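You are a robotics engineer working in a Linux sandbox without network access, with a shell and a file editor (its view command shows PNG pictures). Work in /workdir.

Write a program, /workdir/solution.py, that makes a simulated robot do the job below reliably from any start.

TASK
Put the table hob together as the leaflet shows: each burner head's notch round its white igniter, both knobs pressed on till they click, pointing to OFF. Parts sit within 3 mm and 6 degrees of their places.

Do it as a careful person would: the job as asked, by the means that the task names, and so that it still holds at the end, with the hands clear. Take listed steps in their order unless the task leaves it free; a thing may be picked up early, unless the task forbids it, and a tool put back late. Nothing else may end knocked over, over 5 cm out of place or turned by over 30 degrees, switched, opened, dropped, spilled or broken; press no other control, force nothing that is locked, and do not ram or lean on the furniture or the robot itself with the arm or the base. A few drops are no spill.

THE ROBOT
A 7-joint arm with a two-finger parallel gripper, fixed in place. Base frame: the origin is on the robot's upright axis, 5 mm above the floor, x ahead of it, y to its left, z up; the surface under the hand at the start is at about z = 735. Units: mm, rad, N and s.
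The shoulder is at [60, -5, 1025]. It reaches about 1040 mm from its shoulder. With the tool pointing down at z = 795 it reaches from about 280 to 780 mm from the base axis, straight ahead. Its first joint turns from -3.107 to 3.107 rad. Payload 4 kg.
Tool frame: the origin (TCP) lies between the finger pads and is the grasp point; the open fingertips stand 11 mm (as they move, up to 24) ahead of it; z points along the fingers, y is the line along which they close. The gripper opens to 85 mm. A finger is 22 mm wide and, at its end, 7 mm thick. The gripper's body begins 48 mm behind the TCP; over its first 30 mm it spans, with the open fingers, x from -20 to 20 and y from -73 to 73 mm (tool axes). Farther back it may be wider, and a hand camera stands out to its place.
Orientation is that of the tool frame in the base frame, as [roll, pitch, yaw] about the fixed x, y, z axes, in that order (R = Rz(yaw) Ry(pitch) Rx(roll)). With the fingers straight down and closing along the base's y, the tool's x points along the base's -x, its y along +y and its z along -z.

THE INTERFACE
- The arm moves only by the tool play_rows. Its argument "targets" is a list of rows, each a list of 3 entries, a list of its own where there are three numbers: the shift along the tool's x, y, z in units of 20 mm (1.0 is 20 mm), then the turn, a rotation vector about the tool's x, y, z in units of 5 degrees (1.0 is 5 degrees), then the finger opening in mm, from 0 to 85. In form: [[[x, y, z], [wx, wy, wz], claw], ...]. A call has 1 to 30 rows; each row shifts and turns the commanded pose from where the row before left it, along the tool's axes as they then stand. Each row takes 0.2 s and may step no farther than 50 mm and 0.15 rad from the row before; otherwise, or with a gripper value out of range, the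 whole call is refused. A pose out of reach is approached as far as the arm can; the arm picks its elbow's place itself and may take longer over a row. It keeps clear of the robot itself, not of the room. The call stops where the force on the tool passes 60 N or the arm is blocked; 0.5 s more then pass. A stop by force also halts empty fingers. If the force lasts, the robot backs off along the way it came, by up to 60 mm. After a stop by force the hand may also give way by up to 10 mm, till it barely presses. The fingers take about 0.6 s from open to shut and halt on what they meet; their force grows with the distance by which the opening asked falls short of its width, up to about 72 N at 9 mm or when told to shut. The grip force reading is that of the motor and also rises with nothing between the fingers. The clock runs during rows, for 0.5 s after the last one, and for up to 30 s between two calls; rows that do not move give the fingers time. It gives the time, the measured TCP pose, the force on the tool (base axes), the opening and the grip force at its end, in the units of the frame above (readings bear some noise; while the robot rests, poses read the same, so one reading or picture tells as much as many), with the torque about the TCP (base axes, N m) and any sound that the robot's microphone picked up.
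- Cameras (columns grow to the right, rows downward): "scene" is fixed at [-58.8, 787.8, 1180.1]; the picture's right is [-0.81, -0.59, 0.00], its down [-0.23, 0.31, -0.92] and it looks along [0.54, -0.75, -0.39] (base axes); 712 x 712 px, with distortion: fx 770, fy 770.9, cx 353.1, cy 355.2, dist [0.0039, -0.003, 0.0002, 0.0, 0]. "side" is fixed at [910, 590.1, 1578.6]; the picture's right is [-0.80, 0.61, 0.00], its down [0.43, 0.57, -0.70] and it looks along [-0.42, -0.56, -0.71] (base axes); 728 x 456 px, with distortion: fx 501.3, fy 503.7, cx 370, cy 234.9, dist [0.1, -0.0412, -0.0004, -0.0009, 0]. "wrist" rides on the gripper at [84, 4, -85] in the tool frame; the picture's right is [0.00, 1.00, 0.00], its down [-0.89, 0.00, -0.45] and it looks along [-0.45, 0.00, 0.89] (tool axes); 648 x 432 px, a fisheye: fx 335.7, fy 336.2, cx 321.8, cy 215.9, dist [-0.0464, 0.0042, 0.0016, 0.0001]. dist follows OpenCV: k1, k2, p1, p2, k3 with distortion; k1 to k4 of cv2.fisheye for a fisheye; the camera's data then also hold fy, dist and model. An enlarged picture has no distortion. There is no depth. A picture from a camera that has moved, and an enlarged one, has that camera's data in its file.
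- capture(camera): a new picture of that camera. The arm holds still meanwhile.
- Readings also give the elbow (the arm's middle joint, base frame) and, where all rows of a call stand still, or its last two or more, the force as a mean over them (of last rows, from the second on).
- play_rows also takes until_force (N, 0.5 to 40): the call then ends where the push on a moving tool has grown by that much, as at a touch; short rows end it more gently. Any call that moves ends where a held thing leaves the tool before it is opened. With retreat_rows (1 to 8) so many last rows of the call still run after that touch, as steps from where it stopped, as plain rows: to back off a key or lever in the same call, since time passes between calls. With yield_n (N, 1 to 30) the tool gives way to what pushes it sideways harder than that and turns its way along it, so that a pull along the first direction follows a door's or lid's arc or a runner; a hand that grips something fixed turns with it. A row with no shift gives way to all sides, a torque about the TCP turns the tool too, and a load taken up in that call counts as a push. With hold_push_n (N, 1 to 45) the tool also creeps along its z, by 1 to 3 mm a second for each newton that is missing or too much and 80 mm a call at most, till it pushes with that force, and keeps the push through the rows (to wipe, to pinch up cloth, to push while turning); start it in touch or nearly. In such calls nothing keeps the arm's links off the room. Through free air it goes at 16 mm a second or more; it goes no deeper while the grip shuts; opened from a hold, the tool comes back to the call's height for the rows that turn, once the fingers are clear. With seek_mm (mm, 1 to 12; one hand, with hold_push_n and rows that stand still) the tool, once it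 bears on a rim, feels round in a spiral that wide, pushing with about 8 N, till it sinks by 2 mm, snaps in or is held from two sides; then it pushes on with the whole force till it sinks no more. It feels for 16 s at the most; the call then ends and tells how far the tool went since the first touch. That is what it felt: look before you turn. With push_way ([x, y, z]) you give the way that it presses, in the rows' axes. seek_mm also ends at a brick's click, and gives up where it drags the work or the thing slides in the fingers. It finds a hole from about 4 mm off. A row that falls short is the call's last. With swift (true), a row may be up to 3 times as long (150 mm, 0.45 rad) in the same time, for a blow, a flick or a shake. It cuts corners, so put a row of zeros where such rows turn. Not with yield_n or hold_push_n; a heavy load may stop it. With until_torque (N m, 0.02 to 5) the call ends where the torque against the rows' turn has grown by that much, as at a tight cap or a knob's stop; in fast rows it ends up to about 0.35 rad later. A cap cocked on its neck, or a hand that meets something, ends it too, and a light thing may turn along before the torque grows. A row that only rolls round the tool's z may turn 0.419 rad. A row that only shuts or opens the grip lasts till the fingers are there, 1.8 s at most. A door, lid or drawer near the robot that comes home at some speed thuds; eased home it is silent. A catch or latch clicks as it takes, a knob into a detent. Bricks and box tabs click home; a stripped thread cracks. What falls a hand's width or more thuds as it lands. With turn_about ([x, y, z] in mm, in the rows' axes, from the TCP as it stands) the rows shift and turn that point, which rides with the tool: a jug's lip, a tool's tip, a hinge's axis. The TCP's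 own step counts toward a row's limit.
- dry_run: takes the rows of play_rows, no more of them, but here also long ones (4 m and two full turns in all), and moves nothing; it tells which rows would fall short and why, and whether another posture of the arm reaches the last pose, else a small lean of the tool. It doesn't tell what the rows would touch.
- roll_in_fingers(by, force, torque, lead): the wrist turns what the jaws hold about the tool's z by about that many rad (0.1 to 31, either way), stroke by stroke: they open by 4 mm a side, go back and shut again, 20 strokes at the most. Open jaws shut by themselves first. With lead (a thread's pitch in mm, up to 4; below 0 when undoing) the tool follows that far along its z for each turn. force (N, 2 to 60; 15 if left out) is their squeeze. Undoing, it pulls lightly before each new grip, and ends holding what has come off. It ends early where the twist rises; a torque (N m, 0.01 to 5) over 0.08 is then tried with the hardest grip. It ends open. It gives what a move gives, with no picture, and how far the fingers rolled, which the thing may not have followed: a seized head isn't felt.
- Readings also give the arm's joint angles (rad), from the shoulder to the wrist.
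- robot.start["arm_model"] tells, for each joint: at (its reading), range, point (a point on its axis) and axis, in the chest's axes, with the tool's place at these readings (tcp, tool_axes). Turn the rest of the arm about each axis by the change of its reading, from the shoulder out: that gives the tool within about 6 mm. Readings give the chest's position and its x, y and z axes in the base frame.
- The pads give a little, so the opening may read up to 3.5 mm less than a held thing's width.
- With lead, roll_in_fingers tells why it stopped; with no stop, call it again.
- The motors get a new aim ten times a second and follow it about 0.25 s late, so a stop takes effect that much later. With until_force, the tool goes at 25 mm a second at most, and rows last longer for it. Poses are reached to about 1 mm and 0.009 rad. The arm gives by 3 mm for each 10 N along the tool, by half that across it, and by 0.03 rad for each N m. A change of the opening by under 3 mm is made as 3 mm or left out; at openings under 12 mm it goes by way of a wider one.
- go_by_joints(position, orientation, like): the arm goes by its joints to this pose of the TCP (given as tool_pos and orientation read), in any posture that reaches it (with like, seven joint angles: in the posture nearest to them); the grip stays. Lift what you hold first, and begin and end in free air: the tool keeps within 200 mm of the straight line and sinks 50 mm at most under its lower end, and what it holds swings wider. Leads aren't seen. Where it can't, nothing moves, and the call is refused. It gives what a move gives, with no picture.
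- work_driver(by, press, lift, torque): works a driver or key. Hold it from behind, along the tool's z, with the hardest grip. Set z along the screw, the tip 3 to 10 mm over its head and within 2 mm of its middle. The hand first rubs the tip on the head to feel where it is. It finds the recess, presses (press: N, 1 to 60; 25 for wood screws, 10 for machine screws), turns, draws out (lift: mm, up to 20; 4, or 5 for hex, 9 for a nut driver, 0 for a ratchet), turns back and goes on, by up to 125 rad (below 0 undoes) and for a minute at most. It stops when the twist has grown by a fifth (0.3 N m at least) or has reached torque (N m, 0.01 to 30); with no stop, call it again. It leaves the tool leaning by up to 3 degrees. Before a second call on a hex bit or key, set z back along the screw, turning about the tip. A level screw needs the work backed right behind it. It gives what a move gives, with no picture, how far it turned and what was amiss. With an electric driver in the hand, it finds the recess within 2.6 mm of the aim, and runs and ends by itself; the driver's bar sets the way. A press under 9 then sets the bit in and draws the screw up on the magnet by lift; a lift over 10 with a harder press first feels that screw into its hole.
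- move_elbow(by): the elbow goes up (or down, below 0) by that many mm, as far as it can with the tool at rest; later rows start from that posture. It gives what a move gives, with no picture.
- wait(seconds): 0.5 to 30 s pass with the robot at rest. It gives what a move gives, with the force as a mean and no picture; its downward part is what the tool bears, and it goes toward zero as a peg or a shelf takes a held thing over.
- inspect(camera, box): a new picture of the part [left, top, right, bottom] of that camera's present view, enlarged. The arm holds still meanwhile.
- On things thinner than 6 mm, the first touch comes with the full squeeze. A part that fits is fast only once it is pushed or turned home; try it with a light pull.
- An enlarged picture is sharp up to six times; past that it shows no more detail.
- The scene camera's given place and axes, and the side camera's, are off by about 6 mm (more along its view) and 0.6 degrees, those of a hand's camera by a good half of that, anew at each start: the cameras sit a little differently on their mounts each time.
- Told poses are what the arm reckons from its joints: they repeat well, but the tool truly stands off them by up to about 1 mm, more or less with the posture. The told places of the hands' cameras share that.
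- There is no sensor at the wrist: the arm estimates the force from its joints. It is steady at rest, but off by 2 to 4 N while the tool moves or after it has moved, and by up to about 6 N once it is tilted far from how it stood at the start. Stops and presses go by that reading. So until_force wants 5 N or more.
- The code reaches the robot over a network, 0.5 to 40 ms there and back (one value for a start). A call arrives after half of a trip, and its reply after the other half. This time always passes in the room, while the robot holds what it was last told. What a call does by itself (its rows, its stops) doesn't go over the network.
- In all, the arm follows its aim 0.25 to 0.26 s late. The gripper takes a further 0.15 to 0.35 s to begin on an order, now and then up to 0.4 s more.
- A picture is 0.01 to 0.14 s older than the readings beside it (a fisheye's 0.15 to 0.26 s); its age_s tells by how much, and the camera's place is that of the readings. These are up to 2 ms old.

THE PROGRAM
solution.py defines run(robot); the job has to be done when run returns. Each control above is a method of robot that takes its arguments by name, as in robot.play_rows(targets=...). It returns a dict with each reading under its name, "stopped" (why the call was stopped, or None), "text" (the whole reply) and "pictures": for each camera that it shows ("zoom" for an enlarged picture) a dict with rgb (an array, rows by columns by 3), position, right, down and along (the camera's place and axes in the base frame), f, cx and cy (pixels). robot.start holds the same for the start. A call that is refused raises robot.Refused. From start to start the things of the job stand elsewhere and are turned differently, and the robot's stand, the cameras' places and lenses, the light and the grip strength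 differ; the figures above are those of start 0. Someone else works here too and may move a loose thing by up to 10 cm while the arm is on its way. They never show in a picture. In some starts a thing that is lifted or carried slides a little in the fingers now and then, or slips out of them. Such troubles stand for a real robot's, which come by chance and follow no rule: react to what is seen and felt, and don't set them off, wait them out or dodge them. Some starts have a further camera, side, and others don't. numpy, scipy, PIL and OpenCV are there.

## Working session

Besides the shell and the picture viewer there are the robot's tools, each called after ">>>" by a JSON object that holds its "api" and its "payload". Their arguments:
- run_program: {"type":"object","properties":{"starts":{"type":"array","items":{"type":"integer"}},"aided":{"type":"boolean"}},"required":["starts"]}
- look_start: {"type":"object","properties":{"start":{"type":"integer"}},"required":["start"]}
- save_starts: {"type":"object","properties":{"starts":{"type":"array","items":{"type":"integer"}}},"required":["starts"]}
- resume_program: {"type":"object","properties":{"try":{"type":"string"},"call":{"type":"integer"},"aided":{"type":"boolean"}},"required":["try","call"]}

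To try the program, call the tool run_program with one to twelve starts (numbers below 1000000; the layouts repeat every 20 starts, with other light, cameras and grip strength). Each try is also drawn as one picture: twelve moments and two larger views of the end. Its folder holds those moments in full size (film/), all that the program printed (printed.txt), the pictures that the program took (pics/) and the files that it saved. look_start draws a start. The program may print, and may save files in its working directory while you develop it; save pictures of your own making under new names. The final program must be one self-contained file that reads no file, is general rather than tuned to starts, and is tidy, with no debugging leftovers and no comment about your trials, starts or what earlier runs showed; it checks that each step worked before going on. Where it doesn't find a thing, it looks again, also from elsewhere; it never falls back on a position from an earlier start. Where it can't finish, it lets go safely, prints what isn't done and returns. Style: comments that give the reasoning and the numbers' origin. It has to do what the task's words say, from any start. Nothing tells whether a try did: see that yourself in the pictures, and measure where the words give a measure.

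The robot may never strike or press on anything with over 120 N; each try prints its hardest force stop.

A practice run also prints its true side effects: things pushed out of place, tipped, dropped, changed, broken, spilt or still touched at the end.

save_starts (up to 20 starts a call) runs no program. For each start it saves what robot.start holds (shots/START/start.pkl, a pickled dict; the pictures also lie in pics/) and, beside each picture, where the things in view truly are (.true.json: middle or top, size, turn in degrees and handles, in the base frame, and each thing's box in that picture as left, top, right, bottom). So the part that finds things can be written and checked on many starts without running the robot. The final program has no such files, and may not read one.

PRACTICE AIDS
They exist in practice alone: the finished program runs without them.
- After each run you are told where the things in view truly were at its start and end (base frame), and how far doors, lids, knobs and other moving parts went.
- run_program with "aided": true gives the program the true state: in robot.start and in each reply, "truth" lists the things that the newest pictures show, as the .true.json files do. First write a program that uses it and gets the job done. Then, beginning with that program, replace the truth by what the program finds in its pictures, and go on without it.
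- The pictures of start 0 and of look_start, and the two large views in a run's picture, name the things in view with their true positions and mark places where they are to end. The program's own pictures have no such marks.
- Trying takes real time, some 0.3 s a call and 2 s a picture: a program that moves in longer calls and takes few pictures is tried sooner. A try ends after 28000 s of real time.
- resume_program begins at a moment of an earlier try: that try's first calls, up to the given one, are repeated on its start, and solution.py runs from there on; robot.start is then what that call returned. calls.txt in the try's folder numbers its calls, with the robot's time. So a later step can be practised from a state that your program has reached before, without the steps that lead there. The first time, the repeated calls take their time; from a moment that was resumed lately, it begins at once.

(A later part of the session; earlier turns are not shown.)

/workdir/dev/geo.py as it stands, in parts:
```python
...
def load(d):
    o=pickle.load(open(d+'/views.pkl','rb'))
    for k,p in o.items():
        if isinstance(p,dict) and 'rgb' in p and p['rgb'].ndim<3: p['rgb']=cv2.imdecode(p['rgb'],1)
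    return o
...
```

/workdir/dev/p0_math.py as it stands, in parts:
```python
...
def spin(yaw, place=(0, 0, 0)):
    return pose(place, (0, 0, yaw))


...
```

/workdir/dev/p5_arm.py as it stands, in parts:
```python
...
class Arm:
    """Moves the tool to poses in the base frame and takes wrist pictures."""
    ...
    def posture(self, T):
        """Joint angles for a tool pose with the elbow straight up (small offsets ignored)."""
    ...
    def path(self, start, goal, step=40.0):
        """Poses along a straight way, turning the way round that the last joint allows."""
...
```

>>> {"api": "run_program", "payload": {"starts": [17,19,1,2,10,13], "aided": true}}

```text
start 17: the program ran to its end; ended at 135 s after 71 calls; force stops 0; side effects: none; picture: runs/013_start17/film.png
truly, at the start (base frame, mm): table hob middle [357.0, 316.0, 777.0], turned -46.0 degrees; drip dish middle [-44.0, 535.0, 753.0], turned -19.0 degrees; large burner head middle [301.0, 646.0, 759.0], turned 41.0 degrees; large burner cap middle [181.0, 535.0, 751.0], turned 149.0 degrees; pan support middle [97.0, 719.0, 773.0], turned -140.0 degrees; drip dish middle [671.0, -38.0, 753.0], turned -128.0 degrees; small burner head middle [636.0, 279.0, 759.0], turned -92.0 degrees; small burner cap middle [567.0, 196.0, 751.0], turned 139.0 degrees; pan support middle [784.0, 248.0, 773.0], turned -89.0 degrees; hob knob middle [119.0, 437.0, 758.0], turned -81.0 degrees; hob knob middle [561.0, 55.0, 758.0], turned -151.0 degrees; parts board middle [650.0, 131.0, 742.0], turned -35.0 degrees
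truly, at the end (base frame, mm): table hob middle [357.0, 316.0, 777.0], turned -46.0 degrees; drip dish middle [-44.0, 535.0, 753.0], turned -19.0 degrees; large burner head middle [301.0, 646.0, 759.0], turned 41.0 degrees; large burner cap middle [181.0, 535.0, 751.0], turned 149.0 degrees; pan support middle [97.0, 719.0, 773.0], turned -140.0 degrees; drip dish middle [671.0, -38.0, 753.0], turned -128.0 degrees; small burner head middle [636.0, 279.0, 759.0], turned -92.0 degrees; small burner cap middle [567.0, 196.0, 751.0], turned 139.0 degrees; pan support middle [784.0, 248.0, 773.0], turned -89.0 degrees; hob knob middle [119.0, 437.0, 758.0], turned -81.0 degrees; hob knob middle [561.0, 55.0, 758.0], turned -151.0 degrees
Stopped, as the arm fell short of a pose. Not fitted: left drip dish, right drip dish, large burner head, small burner head, large burner cap, small burner cap, left pan support, right pan support, left knob, right knob.

start 19: the program ran to its end; ended at 2938 s after 1192 calls; force stops 0; side effects: hob head large on the floor; picture: runs/013_start19/film.png
truly, at the start (base frame, mm): table hob middle [423.0, -231.0, 786.0], turned -100.0 degrees; drip dish middle [399.0, 165.0, 761.0], turned -121.0 degrees; large burner head middle [589.0, 17.0, 766.0], turned -63.0 degrees; large burner cap middle [477.0, 53.0, 759.0], turned 68.0 degrees; pan support middle [564.0, 128.0, 782.0], turned -51.0 degrees; drip dish middle [297.0, -673.0, 761.0], turned 49.0 degrees; small burner head middle [556.0, -499.0, 766.0], turned 117.0 degrees; small burner cap middle [361.0, -514.0, 759.0], turned 125.0 degrees; pan support middle [550.0, -679.0, 780.0], turned -71.0 degrees; hob knob middle [352.0, 80.0, 766.0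], turned 35.0 degrees; hob knob middle [275.0, -532.0, 766.0], turned -91.0 degrees; parts board middle [411.0, -597.0, 749.0], turned -92.0 degrees
truly, at the end (base frame, mm): table hob middle [423.0, -231.0, 786.0], turned -100.0 degrees; drip dish middle [457.0, -148.0, 811.0], turned -176.0 degrees; large burner head middle [25.0, -689.0, 18.0], turned -158.0 degrees; large burner cap middle [477.0, 54.0, 759.0], turned 68.0 degrees; pan support middle [564.0, 128.0, 782.0], turned -51.0 degrees; drip dish middle [425.0, -321.0, 811.0], turned 41.0 degrees; small burner head middle [556.0, -499.0, 766.0], turned 117.0 degrees; small burner cap middle [361.0, -514.0, 759.0], turned 125.0 degrees; pan support middle [550.0, -679.0, 780.0], turned -71.0 degrees; hob knob middle [352.0, 80.0, 766.0], turned 35.0 degrees; hob knob middle [275.0, -532.0, 766.0], turned -91.0 degrees
large burner head: HARNESS DROP
large burner head: the stray part was not found
large burner head: the part was not found
large burner head: the stray part was not found
large burner head: the part was not found
large burner head: the stray part was not found
large burner head: the part was not found
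large burner head: the stray part was not found
large burner head: the part was not found
large burner head: the stray part was not found
Stopped, as the large burner head could not be fitted. Not fitted: large burner head, small burner head, large burner cap, small burner cap, left pan support, right pan support, left knob, right knob.

start 1: the program ran to its end; ended at 3093 s after 1453 calls; force stops 0; side effects: none; picture: runs/013_start1/film.png
truly, at the start (base frame, mm): table hob middle [502.0, 255.0, 783.0], turned -45.0 degrees; drip dish middle [118.0, 489.0, 756.0], turned 164.0 degrees; large burner head middle [349.0, 540.0, 762.0], turned -44.0 degrees; large burner cap middle [299.0, 431.0, 754.0], turned -143.0 degrees; pan support middle [254.0, 642.0, 776.0], turned 75.0 degrees; drip dish middle [721.0, -143.0, 756.0], turned -161.0 degrees; small burner head middle [696.0, 119.0, 762.0], turned -61.0 degrees; small burner cap middle [546.0, -59.0, 754.0], turned -162.0 degrees; pan support middle [792.0, 15.0, 778.0], turned -165.0 degrees; hob knob middle [192.0, 329.0, 761.0], turned -173.0 degrees; hob knob middle [648.0, 39.0, 761.0], turned 76.0 degrees; parts board middle [242.0, 473.0, 744.0], turned -46.0 degrees
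truly, at the end (base frame, mm): table hob middle [502.0, 255.0, 783.0], turned -45.0 degrees; drip dish middle [448.0, 335.0, 810.0], turned 120.0 degrees; large burner head middle [448.0, 335.0, 825.0], turned -44.0 degrees; large burner cap middle [157.0, 501.0, 754.0], turned 140.0 degrees; pan support middle [254.0, 642.0, 776.0], turned 75.0 degrees; drip dish middle [582.0, 201.0, 810.0], turned -118.0 degrees; small burner head middle [583.0, 202.0, 825.0], turned -44.0 degrees; small burner cap middle [546.0, -59.0, 754.0], turned -162.0 degrees; pan support middle [792.0, 15.0, 778.0], turned -165.0 degrees; hob knob middle [193.0, 328.0, 761.0], turned -173.0 degrees; hob knob middle [680.0, 52.0, 761.0], turned 63.0 degrees; table hob leaflet middle [738.0, 415.0, 863.0], turned -44.0 degrees
large burner head: HARNESS DROP
large burner head: the part is no longer where it was
small burner head: HARNESS DROP
large burner cap: HARNESS DROP
standing a part up: the arm was stopped (stopped in row 5: the held thing left the tool; the commanded pose is now the measured one)
standing a part up: the arm was stopped (stopped in row 5: the held thing left the tool; the commanded pose is now the measured one)
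large burner cap: the fallen part could not be stood up
large burner cap: the part would not go home
standing a part up: the arm was stopped (stopped in row 9: the held thing left the tool; the commanded pose is now the measured one)
large burner cap: the arm was stopped (stopped in row 4: the held thing left the tool; the commanded pose is now the measured one)
large burner cap: the arm was stopped (stopped in row 5: the held thing left the tool; the commanded pose is now the measured one)
large burner cap: the arm was stopped (stopped in row 4: the held thing left the tool; the commanded pose is now the measured one)
standing a part up: the arm was stopped (stopped in row 6: the held thing left the tool; the commanded pose is now the measured one)
Stopped, as the large burner cap could not be fitted. Not fitted: large burner cap, small burner cap, left pan support, right pan support, left knob, right knob.

start 2: the program ran to its end; ended at 112 s after 65 calls; force stops 0; side effects: none; picture: runs/013_start2/film.png
truly, at the start (base frame, mm): table hob middle [426.0, 311.0, 790.0], turned -53.0 degrees; drip dish middle [35.0, 542.0, 765.0], turned 28.0 degrees; large burner head middle [309.0, 565.0, 770.0], turned 163.0 degrees; large burner cap middle [205.0, 477.0, 763.0], turned 159.0 degrees; pan support middle [211.0, 699.0, 783.0], turned 62.0 degrees; drip dish middle [670.0, -75.0, 765.0], turned -123.0 degrees; small burner head middle [691.0, 229.0, 770.0], turned -68.0 degrees; small burner cap middle [517.0, 21.0, 761.0], turned -3.0 degrees; pan support middle [797.0, 78.0, 785.0], turned -94.0 degrees; hob knob middle [174.0, 415.0, 770.0], turned 168.0 degrees; hob knob middle [609.0, 72.0, 770.0], turned -12.0 degrees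; parts board middle [173.0, 544.0, 753.0], turned -53.0 degrees
truly, at the end (base frame, mm): table hob middle [426.0, 311.0, 790.0], turned -53.0 degrees; drip dish middle [35.0, 542.0, 765.0], turned 28.0 degrees; large burner head middle [309.0, 565.0, 770.0], turned 163.0 degrees; large burner cap middle [205.0, 477.0, 763.0], turned 159.0 degrees; pan support middle [211.0, 699.0, 783.0], turned 62.0 degrees; drip dish middle [670.0, -75.0, 765.0], turned -123.0 degrees; small burner head middle [691.0, 229.0, 770.0], turned -68.0 degrees; small burner cap middle [517.0, 21.0, 761.0], turned -3.0 degrees; pan support middle [797.0, 78.0, 785.0], turned -94.0 degrees; hob knob middle [174.0, 415.0, 770.0], turned 168.0 degrees; hob knob middle [609.0, 72.0, 770.0], turned -12.0 degrees; parts board middle [173.0, 544.0, 753.0], turned -53.0 degrees
Stopped, as the arm fell short of a pose. Not fitted: left drip dish, right drip dish, large burner head, small burner head, large burner cap, small burner cap, left pan support, right pan support, left knob, right knob.

start 10: the program ran to its end; ended at 2960 s after 1245 calls; force stops 0; side effects: hob head large on the floor; picture: runs/013_start10/film.png
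truly, at the start (base frame, mm): table hob middle [538.0, 225.0, 778.0], turned -63.0 degrees; drip dish middle [234.0, 580.0, 754.0], turned 96.0 degrees; large burner head middle [466.0, 463.0, 759.0], turned 18.0 degrees; large burner cap middle [366.0, 446.0, 752.0], turned 22.0 degrees; pan support middle [462.0, 679.0, 771.0], turned 47.0 degrees; drip dish middle [588.0, -220.0, 754.0], turned 130.0 degrees; small burner head middle [753.0, 78.0, 759.0], turned -141.0 degrees; small burner cap middle [522.0, -73.0, 752.0], turned 155.0 degrees; pan support middle [788.0, -64.0, 774.0], turned 100.0 degrees; hob knob middle [287.0, 435.0, 759.0], turned -36.0 degrees; hob knob middle [585.0, -16.0, 759.0], turned 20.0 degrees
truly, at the end (base frame, mm): table hob middle [538.0, 225.0, 778.0], turned -63.0 degrees; drip dish middle [513.0, 309.0, 802.0], turned 79.0 degrees; large burner head middle [-396.0, -316.0, 11.0], turned 148.0 degrees; large burner cap middle [366.0, 446.0, 752.0], turned 22.0 degrees; pan support middle [462.0, 679.0, 771.0], turned 47.0 degrees; drip dish middle [593.0, 158.0, 802.0], turned 157.0 degrees; small burner head middle [753.0, 78.0, 759.0], turned -141.0 degrees; small burner cap middle [522.0, -73.0, 752.0], turned 155.0 degrees; pan support middle [788.0, -64.0, 774.0], turned 100.0 degrees; hob knob middle [286.0, 435.0, 759.0], turned -36.0 degrees; hob knob middle [585.0, -16.0, 759.0], turned 20.0 degrees
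large burner head: HARNESS DROP
large burner head: the stray part was not found
large burner head: the part was not found
large burner head: the stray part was not found
large burner head: the part was not found
large burner head: the stray part was not found
large burner head: the part was not found
large burner head: the stray part was not found
large burner head: the part was not found
large burner head: the stray part was not found
Stopped, as the large burner head could not be fitted. Not fitted: large burner head, small burner head, large burner cap, small burner cap, left pan support, right pan support, left knob, right knob.

start 13: the program ran to its end; ended at 2086 s after 1081 calls; force stops 0; side effects: none; picture: runs/013_start13/film.png
truly, at the start (base frame, mm): table hob middle [437.0, 136.0, 777.0], turned -57.0 degrees; drip dish middle [208.0, 454.0, 751.0], turned -104.0 degrees; large burner head middle [455.0, 429.0, 757.0], turned 70.0 degrees; large burner cap middle [344.0, 377.0, 749.0], turned 55.0 degrees; pan support middle [357.0, 596.0, 770.0], turned 5.0 degrees; drip dish middle [534.0, -276.0, 751.0], turned -39.0 degrees; small burner head middle [709.0, 24.0, 749.0], turned 128.0 degrees; small burner cap middle [533.0, -109.0, 749.0], turned -100.0 degrees; pan support middle [691.0, -188.0, 772.0], turned -154.0 degrees; hob knob middle [208.0, 307.0, 753.0], turned -32.0 degrees; hob knob middle [431.0, -142.0, 748.0], turned 163.0 degrees; parts board middle [631.0, -170.0, 740.0], turned -65.0 degrees; table hob leaflet middle [765.0, 239.0, 863.0], turned -57.0 degrees
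truly, at the end (base frame, mm): table hob middle [415.0, 131.0, 777.0], turned -49.0 degrees; drip dish middle [370.0, 211.0, 802.0], turned -154.0 degrees; large burner head middle [371.0, 211.0, 816.0], turned -50.0 degrees; large burner cap middle [372.0, 210.0, 828.0], turned 152.0 degrees; pan support middle [368.0, 211.0, 823.0], turned -49.0 degrees; drip dish middle [486.0, 76.0, 802.0], turned 2.0 degrees; small burner head middle [487.0, 76.0, 816.0], turned -49.0 degrees; small burner cap middle [487.0, 76.0, 828.0], turned -175.0 degrees; pan support middle [486.0, 77.0, 823.0], turned -139.0 degrees; hob knob middle [272.0, 271.0, 753.0], turned -47.0 degrees; hob knob middle [431.0, -142.0, 748.0], turned 163.0 degrees
large burner head: HARNESS DROP
small burner head: HARNESS DROP
large burner cap: HARNESS DROP
small burner cap: HARNESS DROP
left knob: HARNESS DROP
left knob: the arm fell short of a pose
left knob: the arm was stopped (stopped in row 1: the held thing left the tool; the commanded pose is now the measured one)
left knob: the arm was stopped (stopped in row 1: the held thing left the tool; the commanded pose is now the measured one)
left knob: the arm was stopped (stopped in row 1: the held thing left the tool; the commanded pose is now the measured one)
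Stopped, as the left knob could not be fitted. Not fitted: left knob, right knob.
```

```bash
cd /workdir/runs && for s in 17 2; do echo "## $s"; cut -c1-260 013_start$s/log.txt | head -14; done; echo "## 13"; grep -n -E "^==|!!|hob moved|HUNT|FOUND|TURN" 013_start13/log.txt | cut -c1-210
```

```text
## 17
    #1 go_by_joints twist [0.738, 0.059, -0.14, 1.656, 0.009, 1.229, 0.002] [313.3, 302.6, 1096.2]
    #38 play_rows twist [-0.216, 0.436, -1.105, 2.224, 2.456, -0.667, -1.208] [158.4, 350.9, 976.3]
    #41 play_rows twist [0.108, 0.538, -0.867, 1.963, 2.503, -0.565, -1.452] [246.5, 449.9, 975.4]
  add pan support [ 95.4 720.  773.1] y41 t0.2 | err [-1.6  1.   0.1] y-140.0 t0
  add pan support [783.6 249.1 771.5] y1 t6.7 | err [-0.4  1.1 -1.5] y-89.0 t6
  add drip dish [-44.8 535.3 751.8] y-0 t0.6 | err [-0.8  0.3 -1.2] y-19.0 t0
  add drip dish [670.2 -36.  753.3] y0 t2.6 | err [-0.8  2.   0.3] y-128.0 t0
  add large burner cap [179.9 536.2 746.7] y0 t10.9 | err [-1.1  1.2 -4.3] y149.0 t0
  add small burner cap [565.7 196.9 750.1] y0 t0.8 | err [-1.3  0.9 -0.9] y139.0 t0
  add hob knob [118.9 437.8 758.3] y5 t0.4 | err [-0.1  0.8  0.3] y-81.0 t0
  add hob knob [561.2  56.  757. ] y-152 t1.0 | err [ 0.2  1.  -1. ] y-151.0 t0
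  add large burner head [299.6 647.6 759. ] y41 t0.9 | err [-1.4  1.6 -0. ] y41.0 t0
    #44 play_rows twist [1.403, 0.342, 1.347, 1.765, 2.758, -1.021, -3.016] [487.7, 150.2, 1041.0]
    #59 play_rows twist [1.517, 0.206, 0.386, 1.691, 2.911, -0.998, -2.653] [198.3, 448.5, 1043.3]
## 2
    #1 go_by_joints twist [0.759, 0.162, 0.003, 1.552, 0.003, 1.23, -0.012] [380.3, 301.4, 1091.9]
  add pan support [209.1 700.1 782.7] y-27 t4.4 | err [-1.9  1.1 -0.3] y62.0 t5
  add pan support [797.7  80.3 785.1] y-4 t0.3 | err [0.7 2.3 0.1] y-94.0 t0
  add drip dish [ 33.8 542.  764.6] y0 t0.1 | err [-1.2  0.  -0.4] y28.0 t0
  add drip dish [671.4 -74.1 765.3] y0 t0.3 | err [1.4 0.9 0.3] y-123.0 t0
  add large burner cap [203.4 477.9 757.9] y1 t10.9 | err [-1.6  0.9 -5.1] y159.0 t0
  add small burner cap [518.4  20.  753.8] y0 t1.9 | err [ 1.4 -1.  -7.2] y-3.0 t14
  add hob knob [172.5 416.  768.1] y169 t0.8 | err [-1.5  1.  -1.9] y168.0 t0
  add hob knob [610.   73.1 769.4] y-13 t0.4 | err [ 1.   1.1 -0.6] y-12.0 t0
  add large burner head [308.2 565.8 770.3] y163 t0.3 | err [-0.8  0.8  0.3] y163.0 t0
    #42 play_rows twist [1.239, 0.557, 1.475, 1.642, 2.477, -1.178, -2.773] [536.2, 132.6, 1044.5]
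    #57 play_rows twist [1.705, 0.382, 0.887, 1.559, 2.672, -1.098, -2.524] [279.7, 468.2, 1044.5]
    #58 play_rows {} z=1044.5 F=[-0.2, 0.0, -0.5] w=85.1 g=0.0  {'out of reach, approached as far as the arm can': 'row 4 (row 4: joint 5 at its end (1 is at the shoulder); short by 19.0 mm and 0.0 rad)'}
    #59 play_rows twist [3.042, 0.232, 2.011, 1.97, 2.777, -1.009, -2.679] [145.0, 363.5, 1045.4]
## 13
14:== left drip dish call 46 t=161
31:  hob moved True [-0.2 -0.1  0.   0.   0.   0. ]
42:== right drip dish call 94 t=246
58:  hob moved True [-0.   0.4 -0.   0.   0.   0. ]
69:== large burner head call 146 t=328
79:!! large burner head: HARNESS DROP
80:  HUNT v41 call 178 t=390 [306.3 341.4 894.8]
83:  FOUND large burner head [272.  356.9 757.7] y54 t0.2 | err [ 0.  -0.1  0.7] y54.0 t0 hobxyz [-272.6  -37.9  -36.7]
85:== large burner head call 210 t=502
99:  hob moved True [ 0.2 -0.4  0.   0.   0.   0. ]
110:== small burner head call 249 t=595
122:!! small burner head: HARNESS DROP
125:  HUNT v61 call 278 t=656 [569.8 -67.7 898.2]
128:  FOUND small burner head [624.7 -19.3 757. ] y-19 t90.0 | err [-0.3 -0.3 -0. ] y-19.0 t90 hobxyz [229.7  56.9 -37.4]
129:  TURN w45 t=933 pitch -40 34 tilt 16 strain 0.2 0.5 crowd 0.4 0.0 [-0.4  1.   0.   1.5 -0.9  0.9 -0.8] [-0.2  1.   0.   1.4  0.6  1.1 -2.3]
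136:  HUNT v69 call 328 t=975 [ 538.1 -270.7  774.4]
139:  FOUND small burner head [ 535.8 -274.4  757.6] y30 t0.2 | err [-0.2 -0.4  0.6] y30.0 t0 hobxyz [ 395.6 -153.4  -36.8]
141:== small burner head call 369 t=1122
157:  hob moved True [-0.2  0.7  0.   0.   0.   0. ]
168:== large burner cap call 418 t=1240
178:!! large burner cap: HARNESS DROP
179:  HUNT v89 call 440 t=1279 [327.1 304.  875.6]
182:  FOUND large burner cap [321.1 314.  751.2] y167 t179.7 | err [ 0.1 -0.   2.2] y-25.0 t180 hobxyz [-210.6  -20.   -43.1]
183:  TURN w58 t=1380 pitch -40 57 tilt 83 strain 0.0 1.0 crowd 0.0 0.0 [1.2 1.  0.  1.5 0.4 1.3 0.4] [-0.1  1.2  0.   1.2  0.9  1.4 -2.5]
195:  HUNT v97 call 489 t=1423 [ 541.2 -264.3  782.1]
200:  FOUND large burner cap [ 505.7 -313.8  745.7] y43 t168.5 | err [-0.3 -0.8  1.7] y99.0 t168 hobxyz [ 412.8 -200.2  -48.6]
201:  TURN w58 t=1537 pitch -40 57 tilt 73 strain 0.1 1.0 crowd 0.4 0.0 [-0.2  1.   0.   1.4  0.8  1.1  0.8] [-0.1  1.2  0.   1.2  0.9  1.4 -2.5]
218:  HUNT v105 call 563 t=1621 [ 541.2 -263.4  784.5]
241:  FOUND large burner cap [ 547.2 -260.2  748.3] y0 t0.0 | err [ 0.2 -0.2 -0.7] y22.0 t0 hobxyz [ 390.  -136.9  -46. ]
243:== large burner cap call 610 t=1710
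263:  hob moved True [ 0.2 -0.8  0.   0.   0.   0. ]
274:== small burner cap call 660 t=1788
292:!! small burner cap: HARNESS DROP
294:  HUNT v129 call 708 t=1851 [564.5 -70.2 894.1]
297:  FOUND small burner cap [ 552.7 -112.2  748.4] y0 t0.1 | err [-0.3 -0.2 -0.6] y-170.0 t0 hobxyz [269.  -52.8 -45.9]
299:== small burner cap call 743 t=1913
313:  hob moved True [-0.1  0.7  0.   0.   0.   0. ]
324:== left pan support call 784 t=1989
340:  hob moved True [-0.1 -0.9  0.   0.   0.   0. ]
351:== right pan support call 829 t=2059
365:  hob moved True [0.1 0.6 0.  0.  0.  0. ]
376:== left knob call 872 t=2133
386:!! left knob: HARNESS DROP
387:  HUNT v168 call 897 t=2174 [285.3 266.1 896.4]
390:  FOUND hob knob [277.6 273.9 753.7] y-12 t19.5 | err [ 0.6 -0.1  0.7] y-12.0 t19 hobxyz [-200.4  -77.4  -40.6]
392:== left knob call 935 t=2369
401:!! left knob: the arm fell short of a pose
402:== left knob call 947 t=2407
419:!! left knob: the arm was stopped (stopped in row 1: the held thing left the tool; the commanded pose is now the measured one)
420:  HUNT v182 call 969 t=2501 [275.5 277.6 741.8]
423:  FOUND hob knob [272.  270.7 753.7] y-47 t18.5 | err [-0.  -0.3  0.7] y-47.0 t18 hobxyz [-200.7  -83.8  -40.6]
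425:== left knob call 1010 t=2614
439:!! left knob: the arm was stopped (stopped in row 1: the held thing left the tool; the commanded pose is now the measured one)
440:  HUNT v193 call 1025 t=2696 [270.  274.1 741.8]
444:  FOUND hob knob [272.5 269.9 753.5] y-55 t23.9 | err [ 0.5 -1.1  0.5] y-47.0 t18 hobxyz [-199.8  -83.8  -40.8]
446:== left knob call 1066 t=2964
455:!! left knob: the arm was stopped (stopped in row 1: the held thing left the tool; the commanded pose is now the measured one)
456:!! Stopped, as the left knob could not be fitted. Not fitted: left knob, right knob.
```

```bash
cd /workdir/runs && grep -n -E "^==|!!|HUNT|FOUND|TURN" 013_start1/log.txt | cut -c1-170
```

```text
13:== left drip dish call 46 t=170
38:== right drip dish call 86 t=237
65:== large burner head call 130 t=315
77:!! large burner head: HARNESS DROP
80:  HUNT v41 call 158 t=376 [317.5 430.8 905.8]
83:  FOUND large burner head [259.6 449.6 770.7] y-3 t17.5 | err [-0.4 -0.4  0.7] y-2.0 t17 hobxyz [-287.9  -47.6  -29.5]
85:== large burner head call 192 t=490
91:!! large burner head: the part is no longer where it was
92:  HUNT v52 call 203 t=536 [263.3 447.8 757.4]
95:  FOUND large burner head [257.5 520.3 762.5] y1 t0.2 | err [-0.5 -0.7  0.5] y1.0 t0 hobxyz [-335.8   -2.1  -37.1]
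97:== large burner head call 242 t=653
123:== small burner head call 288 t=747
133:!! small burner head: HARNESS DROP
134:  HUNT v72 call 311 t=806 [583.1  83.5 909. ]
139:  FOUND small burner head [592.3 -16.  762.4] y16 t0.1 | err [-0.7 -0.   0.4] y16.0 t0 hobxyz [ 238.5 -137.1  -37.2]
141:== small burner head call 356 t=929
168:== large burner cap call 406 t=1060
178:!! large burner cap: HARNESS DROP
179:  HUNT v92 call 431 t=1100 [353.2 400.2 886.1]
182:  FOUND large burner cap [308.9 442.9 755.5] y46 t179.8 | err [-1.1 -0.1  1.5] y-82.0 t180 hobxyz [-251.   -19.9  -43.6]
183:  TURN w62 t=1182 pitch -40 57 tilt 82 strain 0.1 1.2 crowd 0.1 0.0 [1.5 1.  0.  1.6 0.9 1.  0.7] [ 1.   1.2  0.   1.3 -0.8  1.5  2.6]
192:  HUNT v100 call 477 t=1235 [128.1 488.8 787.4]
195:  FOUND large burner cap [ 45.7 500.6 747.8] y119 t179.9 | err [-1.3 -0.4  1.8] y-5.0 t180 hobxyz [-463.3 -154.7  -50.9]
196:  TURN w62 t=1355 pitch -40 57 tilt 83 strain 0.2 1.3 crowd 1.7 0.0 [ 1.2  0.9  0.   1.7 -0.9  0.9 -0.7] [ 1.   1.2  0.   1.3 -0.8  1.5  2.6]
204:!! standing a part up: the arm was stopped (stopped in row 5: the held thing left the tool; the commanded pose is now the measured one)
206:  HUNT v108 call 542 t=1386 [ 50.  498.8 854.9]
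209:  FOUND large burner cap [ 47.4 500.4 747.8] y-169 t179.9 | err [-0.6 -0.6  1.8] y-7.0 t180 hobxyz [-462.1 -153.6  -50.8]
210:  TURN w62 t=1504 pitch -40 57 tilt 83 strain 0.2 1.3 crowd 1.5 0.0 [ 1.2  0.9  0.   1.7 -1.   0.9 -0.6] [ 1.   1.2  0.   1.3 -0.8  1.5  2.6]
219:  HUNT v116 call 603 t=1566 [131.5 489.7 782.3]
222:  FOUND large burner cap [ 57.1 515.7 747.6] y-171 t179.5 | err [-0.9 -0.3  1.6] y152.0 t180 hobxyz [-465.7 -137.2  -51. ]
223:  TURN w62 t=1657 pitch -40 57 tilt 82 strain 0.2 1.3 crowd 1.7 0.0 [ 1.2  1.   0.   1.7 -0.9  0.9 -0.7] [ 1.   1.2  0.   1.3 -0.8  1.5  2.6]
231:  HUNT v124 call 668 t=1715 [131.5 488.4 781.9]
234:  FOUND large burner cap [ 50.9 511.8 747.6] y-91 t179.8 | err [-1.1 -0.2  1.6] y0.0 t180 hobxyz [-467.3 -143.8  -51. ]
235:  TURN w62 t=1798 pitch -40 57 tilt 83 strain 0.2 1.3 crowd 1.7 0.0 [ 1.2  0.9  0.   1.7 -1.   0.9 -0.7] [ 1.   1.2  0.   1.3 -0.8  1.5  2.6]
241:!! standing a part up: the arm was stopped (stopped in row 5: the held thing left the tool; the commanded pose is now the measured one)
243:!! large burner cap: the fallen part could not be stood up
244:== large burner cap call 727 t=1825
300:!! large burner cap: the part would not go home
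304:  HUNT v146 call 832 t=2155 [ 44.9 518.7 764.2]
307:  FOUND large burner cap [ 42.9 519.3 747.6] y178 t179.8 | err [-1.1 -0.7  1.6] y26.0 t180 hobxyz [-477.5 -143.5  -51.1]
308:  TURN w62 t=2272 pitch -40 57 tilt 83 strain 0.2 1.3 crowd 0.3 0.0 [ 1.2  1.   0.   1.6 -0.9  0.9 -0.7] [ 1.   1.2  0.   1.3 -0.8  1.5  2.6]
314:!! standing a part up: the arm was stopped (stopped in row 9: the held thing left the tool; the commanded pose is now the measured one)
316:  HUNT v154 call 889 t=2305 [237.9 468.7 876.9]
319:  FOUND large burner cap [200.6 490.4 755.7] y-154 t179.4 | err [-0.4 -0.6  1.7] y18.0 t180 hobxyz [-354.   -59.   -43.4]
320:  TURN w62 t=2394 pitch -40 57 tilt 83 strain 0.0 1.2 crowd 0.0 0.0 [ 0.9  1.   0.   1.5 -0.7  1.1 -0.7] [ 1.   1.2  0.   1.3 -0.8  1.5  2.6]
331:  HUNT v162 call 951 t=2443 [127.8 488.6 809.3]
334:  FOUND large burner cap [ 32.9 486.2 747.5] y-168 t179.7 | err [-1.1 -0.8  1.5] y-141.0 t180 hobxyz [-462.4 -172.1  -51.2]
335:  TURN w62 t=2548 pitch -40 57 tilt 83 strain 0.0 1.3 crowd 0.0 0.0 [ 1.2  1.   0.   1.5 -0.7  1.1 -0.6] [ 1.   1.2  0.   1.3 -0.8  1.5  2.6]
351:  HUNT v170 call 1021 t=2606 [132.3 489.7 781.7]
354:  FOUND large burner cap [ 72.2 500.3 752.4] y-62 t169.4 | err [-0.8  0.3  1.4] y17.0 t169 hobxyz [-445.6 -136.8  -46.6]
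355:  TURN w62 t=2700 pitch -40 57 tilt 73 strain 0.2 1.2 crowd 0.0 0.0 [ 1.1  0.9  0.   1.7 -0.9  0.9 -0.7] [ 1.   1.2  0.   1.3 -0.8  1.5  2.6]
366:  HUNT v178 call 1082 t=2741 [129.  489.  785.9]
374:  FOUND large burner cap [137.9 484.8 752.5] y-9 t0.2 | err [-1.1 -0.2 -1.5] y-37.0 t0 hobxyz [-391.9 -104.   -46.4]
376:== large burner cap call 1129 t=2831
388:!! large burner cap: the arm was stopped (stopped in row 4: the held thing left the tool; the commanded pose is now the measured one)
390:  HUNT v190 call 1151 t=2860 [137.6 485.2 792.5]
393:  FOUND large burner cap [135.8 486.4 752.7] y132 t0.1 | err [-0.2 -0.6 -1.3] y-38.0 t0 hobxyz [-394.3 -104.2  -46.2]
395:== large burner cap call 1194 t=2931
406:!! large burner cap: the arm was stopped (stopped in row 5: the held thing left the tool; the commanded pose is now the measured one)
410:  HUNT v201 call 1219 t=2956 [136.7 486.9 815.1]
413:  FOUND large burner cap [141.8 482.3 752.6] y-97 t0.2 | err [-0.2 -0.7 -1.4] y-39.0 t0 hobxyz [-387.6 -103.   -46.4]
415:== large burner cap call 1262 t=3029
428:!! large burner cap: the arm was stopped (stopped in row 4: the held thing left the tool; the commanded pose is now the measured one)
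430:  HUNT v213 call 1286 t=3062 [227.4 468.6 878.6]
433:  FOUND large burner cap [270.8 438.6 755.6] y60 t179.7 | err [-1.2 -0.4  1.6] y174.0 t180 hobxyz [-273.5  -47.2  -43.5]
434:  TURN w62 t=3140 pitch -40 57 tilt 82 strain 0.0 1.2 crowd 0.0 0.0 [1.5 1.  0.  1.6 0.8 1.  0.6] [ 1.   1.2  0.   1.3 -0.8  1.5  2.6]
444:  HUNT v221 call 1341 t=3176 [128.7 489.7 789.5]
447:  FOUND large burner cap [ 55.2 483.7 752.2] y-3 t169.6 | err [-0.8 -0.3  1.2] y-114.0 t169 hobxyz [-446.  -159.   -46.7]
448:  TURN w62 t=3255 pitch -42 57 tilt 74 strain 0.0 1.2 crowd 0.0 0.0 [ 1.2  1.   0.   1.5 -0.7  1.1 -0.7] [ 1.   1.2  0.   1.3 -0.8  1.5  2.6]
461:!! standing a part up: the arm was stopped (stopped in row 6: the held thing left the tool; the commanded pose is now the measured one)
463:  HUNT v229 call 1407 t=3305 [128.6 489.  879.4]
466:  FOUND large burner cap [156.8 500.4 753. ] y-117 t0.1 | err [-0.2 -0.6 -1. ] y140.0 t0 hobxyz [-389.6  -81.2  -46. ]
468:!! Stopped, as the large burner cap could not be fitted. Not fitted: large burner cap, small burner cap, left pan support, right pan support, left knob, right knob.
```

```bash
cd /workdir/runs && sed -n 33,46p 013_start2/calls.txt | cut -c1-200; ls 013_start2 | head -20; sed -n 392,419p 013_start13/log.txt | cut -c1-250
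```

```text
33 37.5 s wait
34 37.5 s inspect
35 43.1 s play_rows
36 44.3 s play_rows
37 45.8 s wait
38 45.8 s inspect
39 47.2 s play_rows
40 48.6 s wait
41 48.6 s inspect
42 82.5 s play_rows
43 84.2 s play_rows
44 85.6 s wait
45 85.6 s inspect
46 87.4 s play_rows
calls.txt
film
film.png
log.txt
pics
printed.txt
solution.py
v.pkl
== left knob call 935 t=2369
  see[locate] ov96 v177 a=0.80 hob knob [277.6 273.7 752.6] y-12 t19.6 | err [ 0.6 -0.3 -0.4] y-12.0 t19
  add hob knob [277.6 273.7 752.6] y-12 t19.6 | err [ 0.6 -0.3 -0.4] y-12.0 t19
  plan w34 pitch 23 roll -2.1 -2.7 strain 0.9 1.8 crowd 4.6 7.1
    #940 play_rows {} z=915.8 F=[2.5, -0.8, 2.1] w=48.3 g=0.1  
    #944 play_rows {} z=811.6 F=[7.0, -1.6, 15.2] w=51.6 g=6.1  
    #945 play_rows {} z=809.4 F=[14.8, -0.8, 26.7] w=54.3 g=12.0  
    #946 play_rows {} z=810.2 F=[21.1, 0.0, 38.8] w=56.1 g=16.8  
    #947 play_rows {} z=787.6 F=[-0.9, 1.5, 5.0] w=55.2 g=1.8  
!! left knob: the arm fell short of a pose
== left knob call 947 t=2407
    #948 play_rows {} z=908.8 F=[2.6, -2.7, 0.6] w=48.9 g=0.0  
  see[locate] ov97 v178 a=0.33 hob knob [271.7 270.3 752.1] y-12 t21.2 | err [-0.3 -0.7 -0.9] y-48.0 t18
  add hob knob [271.6 270.5 751.3] y-49 t18.9 | err [-0.4 -0.5 -1.7] y-48.0 t18
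  see[locate] ov98 v180 a=0.78 hob knob [271.8 270.5 752.8] y-48 t18.9 | err [-0.2 -0.5 -0.2] y-48.0 t18
  add hob knob [271.8 270.5 752.8] y-48 t18.9 | err [-0.2 -0.5 -0.2] y-48.0 t18
  plan w34 pitch 34 roll -2.6 -2.7 strain 1.5 1.8 crowd 1.4 0.5
    #963 play_rows {} z=811.8 F=[-1.6, -5.6, 19.5] w=51.9 g=6.5  
    #964 play_rows {} z=807.6 F=[0.9, -2.9, 22.9] w=55.2 g=9.0  
    #965 play_rows {} z=807.0 F=[8.7, 0.9, 24.6] w=55.5 g=8.9  
    #966 play_rows {} z=807.8 F=[11.2, 4.9, 28.8] w=53.7 g=10.8  
    off [-1.3 -3.9 -2.9  0.7 -0.4 -0.1] [ 1.3  0.5  0.2  2.2  0.4  0.5 -2.3]
    #967 wait {'seconds': 0.9} z=807.1 F=[10.8, 4.4, 28.0] w=56.1 g=11.5  
  see[pick] ov99 v180 a=0.73 hob knob [271.7 270.6 754.7] y-48 t18.3 | err [-0.3 -0.4  1.7] y-48.0 t18
  see[pick] ov100 v181 a=0.74 hob knob [271.7 270.6 754.7] y-48 t18.3 | err [-0.3 -0.4  1.7] y-48.0 t18
    #969 play_rows {} z=788.4 F=[2.5, -0.4, 4.9] w=48.0 g=4.4 stopped in row 1: the held thing left the tool; the commanded pose is now the measured one {'stopped in row 1': 'the held thing left the tool; the commanded pose is now the measured one'}
      TEXT []
!! left knob: the arm was stopped (stopped in row 1: the held thing left the tool; the commanded pose is now the measured one)
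```

View /workdir/runs/013_start13/film.png

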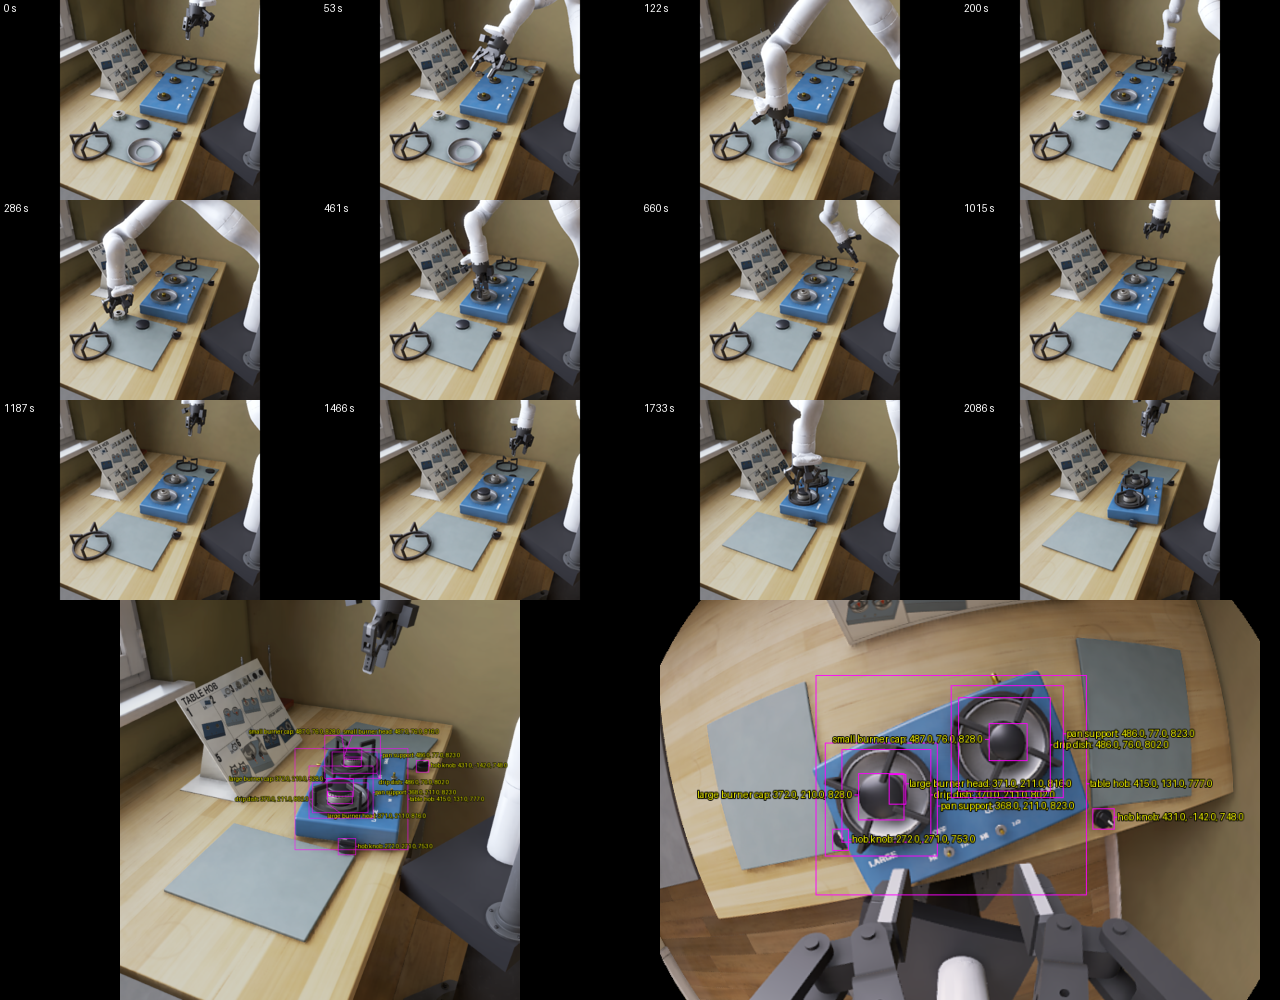

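```bash
cd /workdir/dev && export OMP_NUM_THREADS=1 && cat > t19.py <<'E'
from geo import *
from p6_job import *
import types
for s,H in ((2,spin(np.radians(-53),(426,311,819))),(17,spin(np.radians(-46),(357,316,806)))):
    st=pickle.load(open(f'/workdir/shots/{s}/start.pkl','rb')); arm=Arm(types.SimpleNamespace(start=st))
    P=pickle.load(open(f'/workdir/runs/013_start{s}/v.pkl','rb'))
    print(s,arm.links,arm.shoulder)
    Ts=[p['tool'] for p in P[15:]]
    for A,B in zip(Ts,Ts[1:]):
        arm.angles=arm.posture(A)
        w=[arm.posture(T) for T in arm.path(A,B)]
        print(B[:3,3],B[:3,2],arm.posture(B),'min wrist %.2f'%min(q[5] for q in w))
print(np.array(st['arm_model']['range']).T)
E
python3 t19.py; sed -n 183,205p /workdir/runs/013_start1/log.txt | cut -c1-170;  sed -n 376,388p /workdir/runs/013_start1/log.txt | cut -c1-170
```

```text
2 [420.75 314.45 309.5 ] [  60.1    0.1 1024.9]
[516.5 159.5 979.5] [ 0.23 -0.68 -0.7 ] [ 0.76  0.68  0.    1.42  0.71  1.49 -2.24] min wrist 1.12
[535.9 171.5 977.7] [ 0.63 -0.34 -0.7 ] [ 0.78  0.41  0.    1.93  1.09  0.88 -2.03] min wrist 0.88
[215.9 361.8 978.9] [-0.32  0.64 -0.7 ] [ 0.57  0.24  0.    2.2  -1.06  0.95  2.23] min wrist 0.16
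[317.2 454.4 978.3] [-0.2   0.69 -0.7 ] [ 0.65  0.42  0.    1.9  -1.1   0.85  2.  ] min wrist 0.85
[ 392.1   23.3 1046.1] [ 0.3   0.02 -0.96] [ 0.07 -0.14  0.    2.03  0.01  0.95 -0.03] min wrist 0.54
[ 638.6  -55.1 1045.2] [ 0.3  -0.03 -0.95] [-0.09  0.45  0.    1.33  0.    1.06 -0.01] min wrist 0.93
[ 646.6  201.6 1045.2] [ 0.28  0.09 -0.96] [ 0.33  0.54  0.    1.17  0.    1.13 -0.01] min wrist 1.06
17 [420.78 314.44 309.5 ] [  60.     0.  1024.9]
[397.9  93.1 995. ] [ 0.53 -0.37 -0.76] [ 0.87  0.1   0.    2.22  0.88  0.98 -2.05] min wrist 0.98
[479.7 191.3 975.3] [ 0.66 -0.29 -0.7 ] [ 0.92  0.34  0.    2.05  1.1   0.9  -2.13] min wrist 0.90
[158.7 351.4 976.3] [-0.43  0.58 -0.69] [ 0.64  0.22  0.    2.24 -1.03  1.01  2.31] min wrist 0.19
[246.4 449.4 975.6] [-0.3   0.65 -0.7 ] [ 0.73  0.38  0.    1.99 -1.1   0.88  2.08] min wrist 0.88
[ 358.4   25.5 1042.5] [ 0.29  0.02 -0.96] [ 0.09 -0.22  0.    2.1   0.    0.96 -0.01] min wrist 0.56
[ 624.7    7.8 1041.7] [ 0.24 -0.17 -0.96] [ 0.12  0.46  0.    1.31  0.22  1.16 -0.84] min wrist 0.93
[ 593.4  227.7 1042.1] [ 0.27  0.11 -0.96] [ 0.41  0.45  0.    1.34  0.    1.06 -0.  ] min wrist 1.05
[  72.3  327.5 1041.9] [ 0.01  0.3  -0.95] [ 1.53 -0.15  0.    2.05 -0.    0.93  0.01] min wrist 0.93
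[[-3.05 -2.2  -3.05  0.03 -3.05 -2.04 -3.05]
 [ 3.05  2.2   3.05  2.53  3.05  2.04  3.05]]
  TURN w62 t=1182 pitch -40 57 tilt 82 strain 0.1 1.2 crowd 0.1 0.0 [1.5 1.  0.  1.6 0.9 1.  0.7] [ 1.   1.2  0.   1.3 -0.8  1.5  2.6]
    #463 play_rows {'until_force': 10} z=766.3 F=[2.4, 1.7, -0.4] w=76.0 g=0.0  
    #465 play_rows {'until_force': 10} z=765.9 F=[1.8, 2.7, 0.0] w=76.0 g=0.3  
    #467 play_rows {} z=769.1 F=[-1.8, 1.4, 7.4] w=61.2 g=68.8  
    #468 wait {'seconds': 0.9} z=769.1 F=[-1.6, 1.3, 7.0] w=61.2 g=69.0  
    #474 play_rows {'until_force': 9} z=787.4 F=[0.7, -1.3, 4.3] w=61.2 g=68.9 stopped in row 16: the force on the tool changed by as much as was asked; the commanded pos
      TEXT []
  lowered [ 4.6 -0.2 -2.6  0.1  0.4  0. ]
    #476 play_rows {} z=787.5 F=[0.3, -0.4, 3.1] w=75.2 g=0.1  
  HUNT v100 call 477 t=1235 [128.1 488.8 787.4]
  STRAY large burner cap [ 45.4 501.  747. ] y-0 t0.8 | err [-1.6 -0.   1. ] y-5.0 t180 TRUE [([47.0, 501.0, 746.0], 180)]
  see[hunt] ov54 v107 a=0.88 large burner cap [ 45.7 500.6 747.8] y119 t179.9 | err [-1.3 -0.4  1.8] y-5.0 t180
  FOUND large burner cap [ 45.7 500.6 747.8] y119 t179.9 | err [-1.3 -0.4  1.8] y-5.0 t180 hobxyz [-463.3 -154.7  -50.9]
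  TURN w62 t=1355 pitch -40 57 tilt 83 strain 0.2 1.3 crowd 1.7 0.0 [ 1.2  0.9  0.   1.7 -0.9  0.9 -0.7] [ 1.   1.2  0.   1.3 -0.8  1.5  2.6]
    #530 play_rows {'until_force': 10} z=762.1 F=[1.0, -0.7, 4.1] w=75.2 g=0.0  
    #532 play_rows {'until_force': 10} z=761.5 F=[-0.6, -2.4, 3.3] w=75.2 g=0.1  
    #534 play_rows {'until_force': 10} z=761.4 F=[0.0, -0.3, 3.5] w=75.2 g=0.0  
    #536 play_rows {'until_force': 10} z=761.8 F=[-0.5, 0.1, 1.6] w=75.2 g=0.0  
    #538 play_rows {} z=762.0 F=[-0.2, -0.1, 1.8] w=61.6 g=69.3  
    #540 play_rows {} z=854.9 F=[0.7, -1.4, 2.2] w=51.1 g=0.1 stopped in row 5: the held thing left the tool; the commanded pose is now the measured one {'stopped in row 
      TEXT []
!! standing a part up: the arm was stopped (stopped in row 5: the held thing left the tool; the commanded pose is now the measured one)
    #541 play_rows {} z=855.0 F=[-0.6, 0.5, 1.4] w=65.5 g=0.0  
== large burner cap call 1129 t=2831
  see[locate] ov72 v187 a=0.79 large burner cap [137.8 484.9 752.9] y0 t1.7 | err [-1.2 -0.1 -1.1] y-37.0 t0
  add large burner cap [137.8 484.9 752.9] y0 t1.7 | err [-1.2 -0.1 -1.1] y-37.0 t0
  plan w62 pitch 0 roll -0.0 -0.2 strain 0.0 0.0 crowd 0.0 0.2
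  see[pick] ov73 v187 a=0.78 large burner cap [137.9 484.8 752.9] y0 t0.2 | err [-1.1 -0.2 -1.1] y-37.0 t0
  see[pick] ov74 v188 a=0.86 large burner cap [137.9 484.8 752.9] y0 t0.2 | err [-1.1 -0.2 -1.1] y-37.0 t0
    #1141 play_rows {'until_force': 10} z=767.9 F=[0.7, 0.5, 2.5] w=75.2 g=0.0  
    #1143 play_rows {} z=768.2 F=[1.1, 0.5, -0.1] w=61.9 g=68.9  
  see[in_hand] ov75 v189 a=0.90 large burner cap [137.3 485.2 777.7] y0 t0.2 | err [-0.7  0.2 -0.3] y-37.0 t0
  slid(part frame) [-0.   0.4  0.2  0.3  0.3  0. ]
    #1148 play_rows {} z=879.4 F=[0.1, -0.3, 0.5] w=54.0 g=2.1 stopped in row 4: the held thing left the tool; the commanded pose is now the measured one {'heard': 'thud'
      TEXT []
!! large burner cap: the arm was stopped (stopped in row 4: the held thing left the tool; the commanded pose is now the measured one)
```

```bash
cd /workdir/runs && cat > ../dev/slips.py <<'E'
import glob,re,sys,numpy as np
for d in sorted(glob.glob('/workdir/runs/*/log.txt')):
    if d.split('/')[-2][:3]<sys.argv[1]: continue
    cur='';o=[];last=np.zeros(6);n=0
    for l in open(d):
        if l[:2]=='==': cur=' '.join(l.split(' call')[0].split()[1:]); cur=cur[0:2]+cur.split()[-1]; last=np.zeros(6);n+=1
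        if 'TURN' in l: cur='turn';n+=1
        if 'slid(' in l:
            x=np.array(re.findall(r'-?\d+\.?\d*',l[l.rindex('['):]),float)
            if np.linalg.norm((x-last)[:3])>2.2 or np.linalg.norm((x-last)[3:])>4: o.append(f'{n}{cur}~{np.linalg.norm((x-last)[:3]):.0f}/{np.linalg.norm((x-last)[3:]):.0f}')
            last=x
        if 'left the tool' in l and l[:5]=='    #': o.append(f'{n}{cur}OUT@'+re.search(r'z=(\d+)',l)[1])
    if n: print(d.split('/')[-2],n,' '.join(o))
E
python3 ../dev/slips.py 008
```

```text
009_start0 10 
010_start0 11 3lahead~3/3 3lahead~4/3 5lacapOUT@787 6lacap~3/1
010_start1 10 2ridish~3/1 2ridish~3/1
010_start2 8 
010_start3 10 1ledish~3/2 1ledish~3/1 2ridish~3/1 2ridish~3/1
010_start4 1 1ledishOUT@952
010_start5 15 2ridishOUT@874 4lahead~4/2 4lahead~4/2 9lesupport~4/4 9lesupport~4/4 12riknob~3/1
011_start10 10 
011_start11 10 
011_start12 11 
011_start13 10 4smhead~2/1 4smhead~2/1
011_start14 13 7smcapOUT@876 8smcapOUT@878 12leknob~6/1 12leknob~5/1
011_start15 10 3lahead~3/2 3lahead~3/1 4smhead~1/6 4smhead~0/6
011_start16 10 8risupport~6/5 8risupport~6/4 9leknob~2/2
011_start4 12 2ledish~2/0 2ledish~3/1 4laheadOUT@870 6smhead~3/2 6smhead~3/2 12riknob~4/0 12riknob~3/0
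011_start6 10 
011_start7 9 6lacapOUT@890
011_start8 10 3lahead~4/0 3lahead~4/1 7lesupport~3/2 7lesupport~3/2
011_start9 11 1ledish~3/2 1ledish~8/3 1ledish~9/4 2ridish~4/2 2ridish~4/2
012_start10 8 
012_start13 5 
012_start6 8 
012_start8 8 4smcapOUT@852
013_start1 23 2ridish~3/1 2ridish~3/1 10turnOUT@854 13turnOUT@876 15turnOUT@876 16turnOUT@809 19lacapOUT@879 20lacapOUT@793 20lacapOUT@815 21lacapOUT@878 23turnOUT@879
013_start10 8 
013_start13 20 1ledish~2/0 18leknobOUT@788 19leknobOUT@789 20leknobOUT@795
013_start19 9 2ridish~2/1
```

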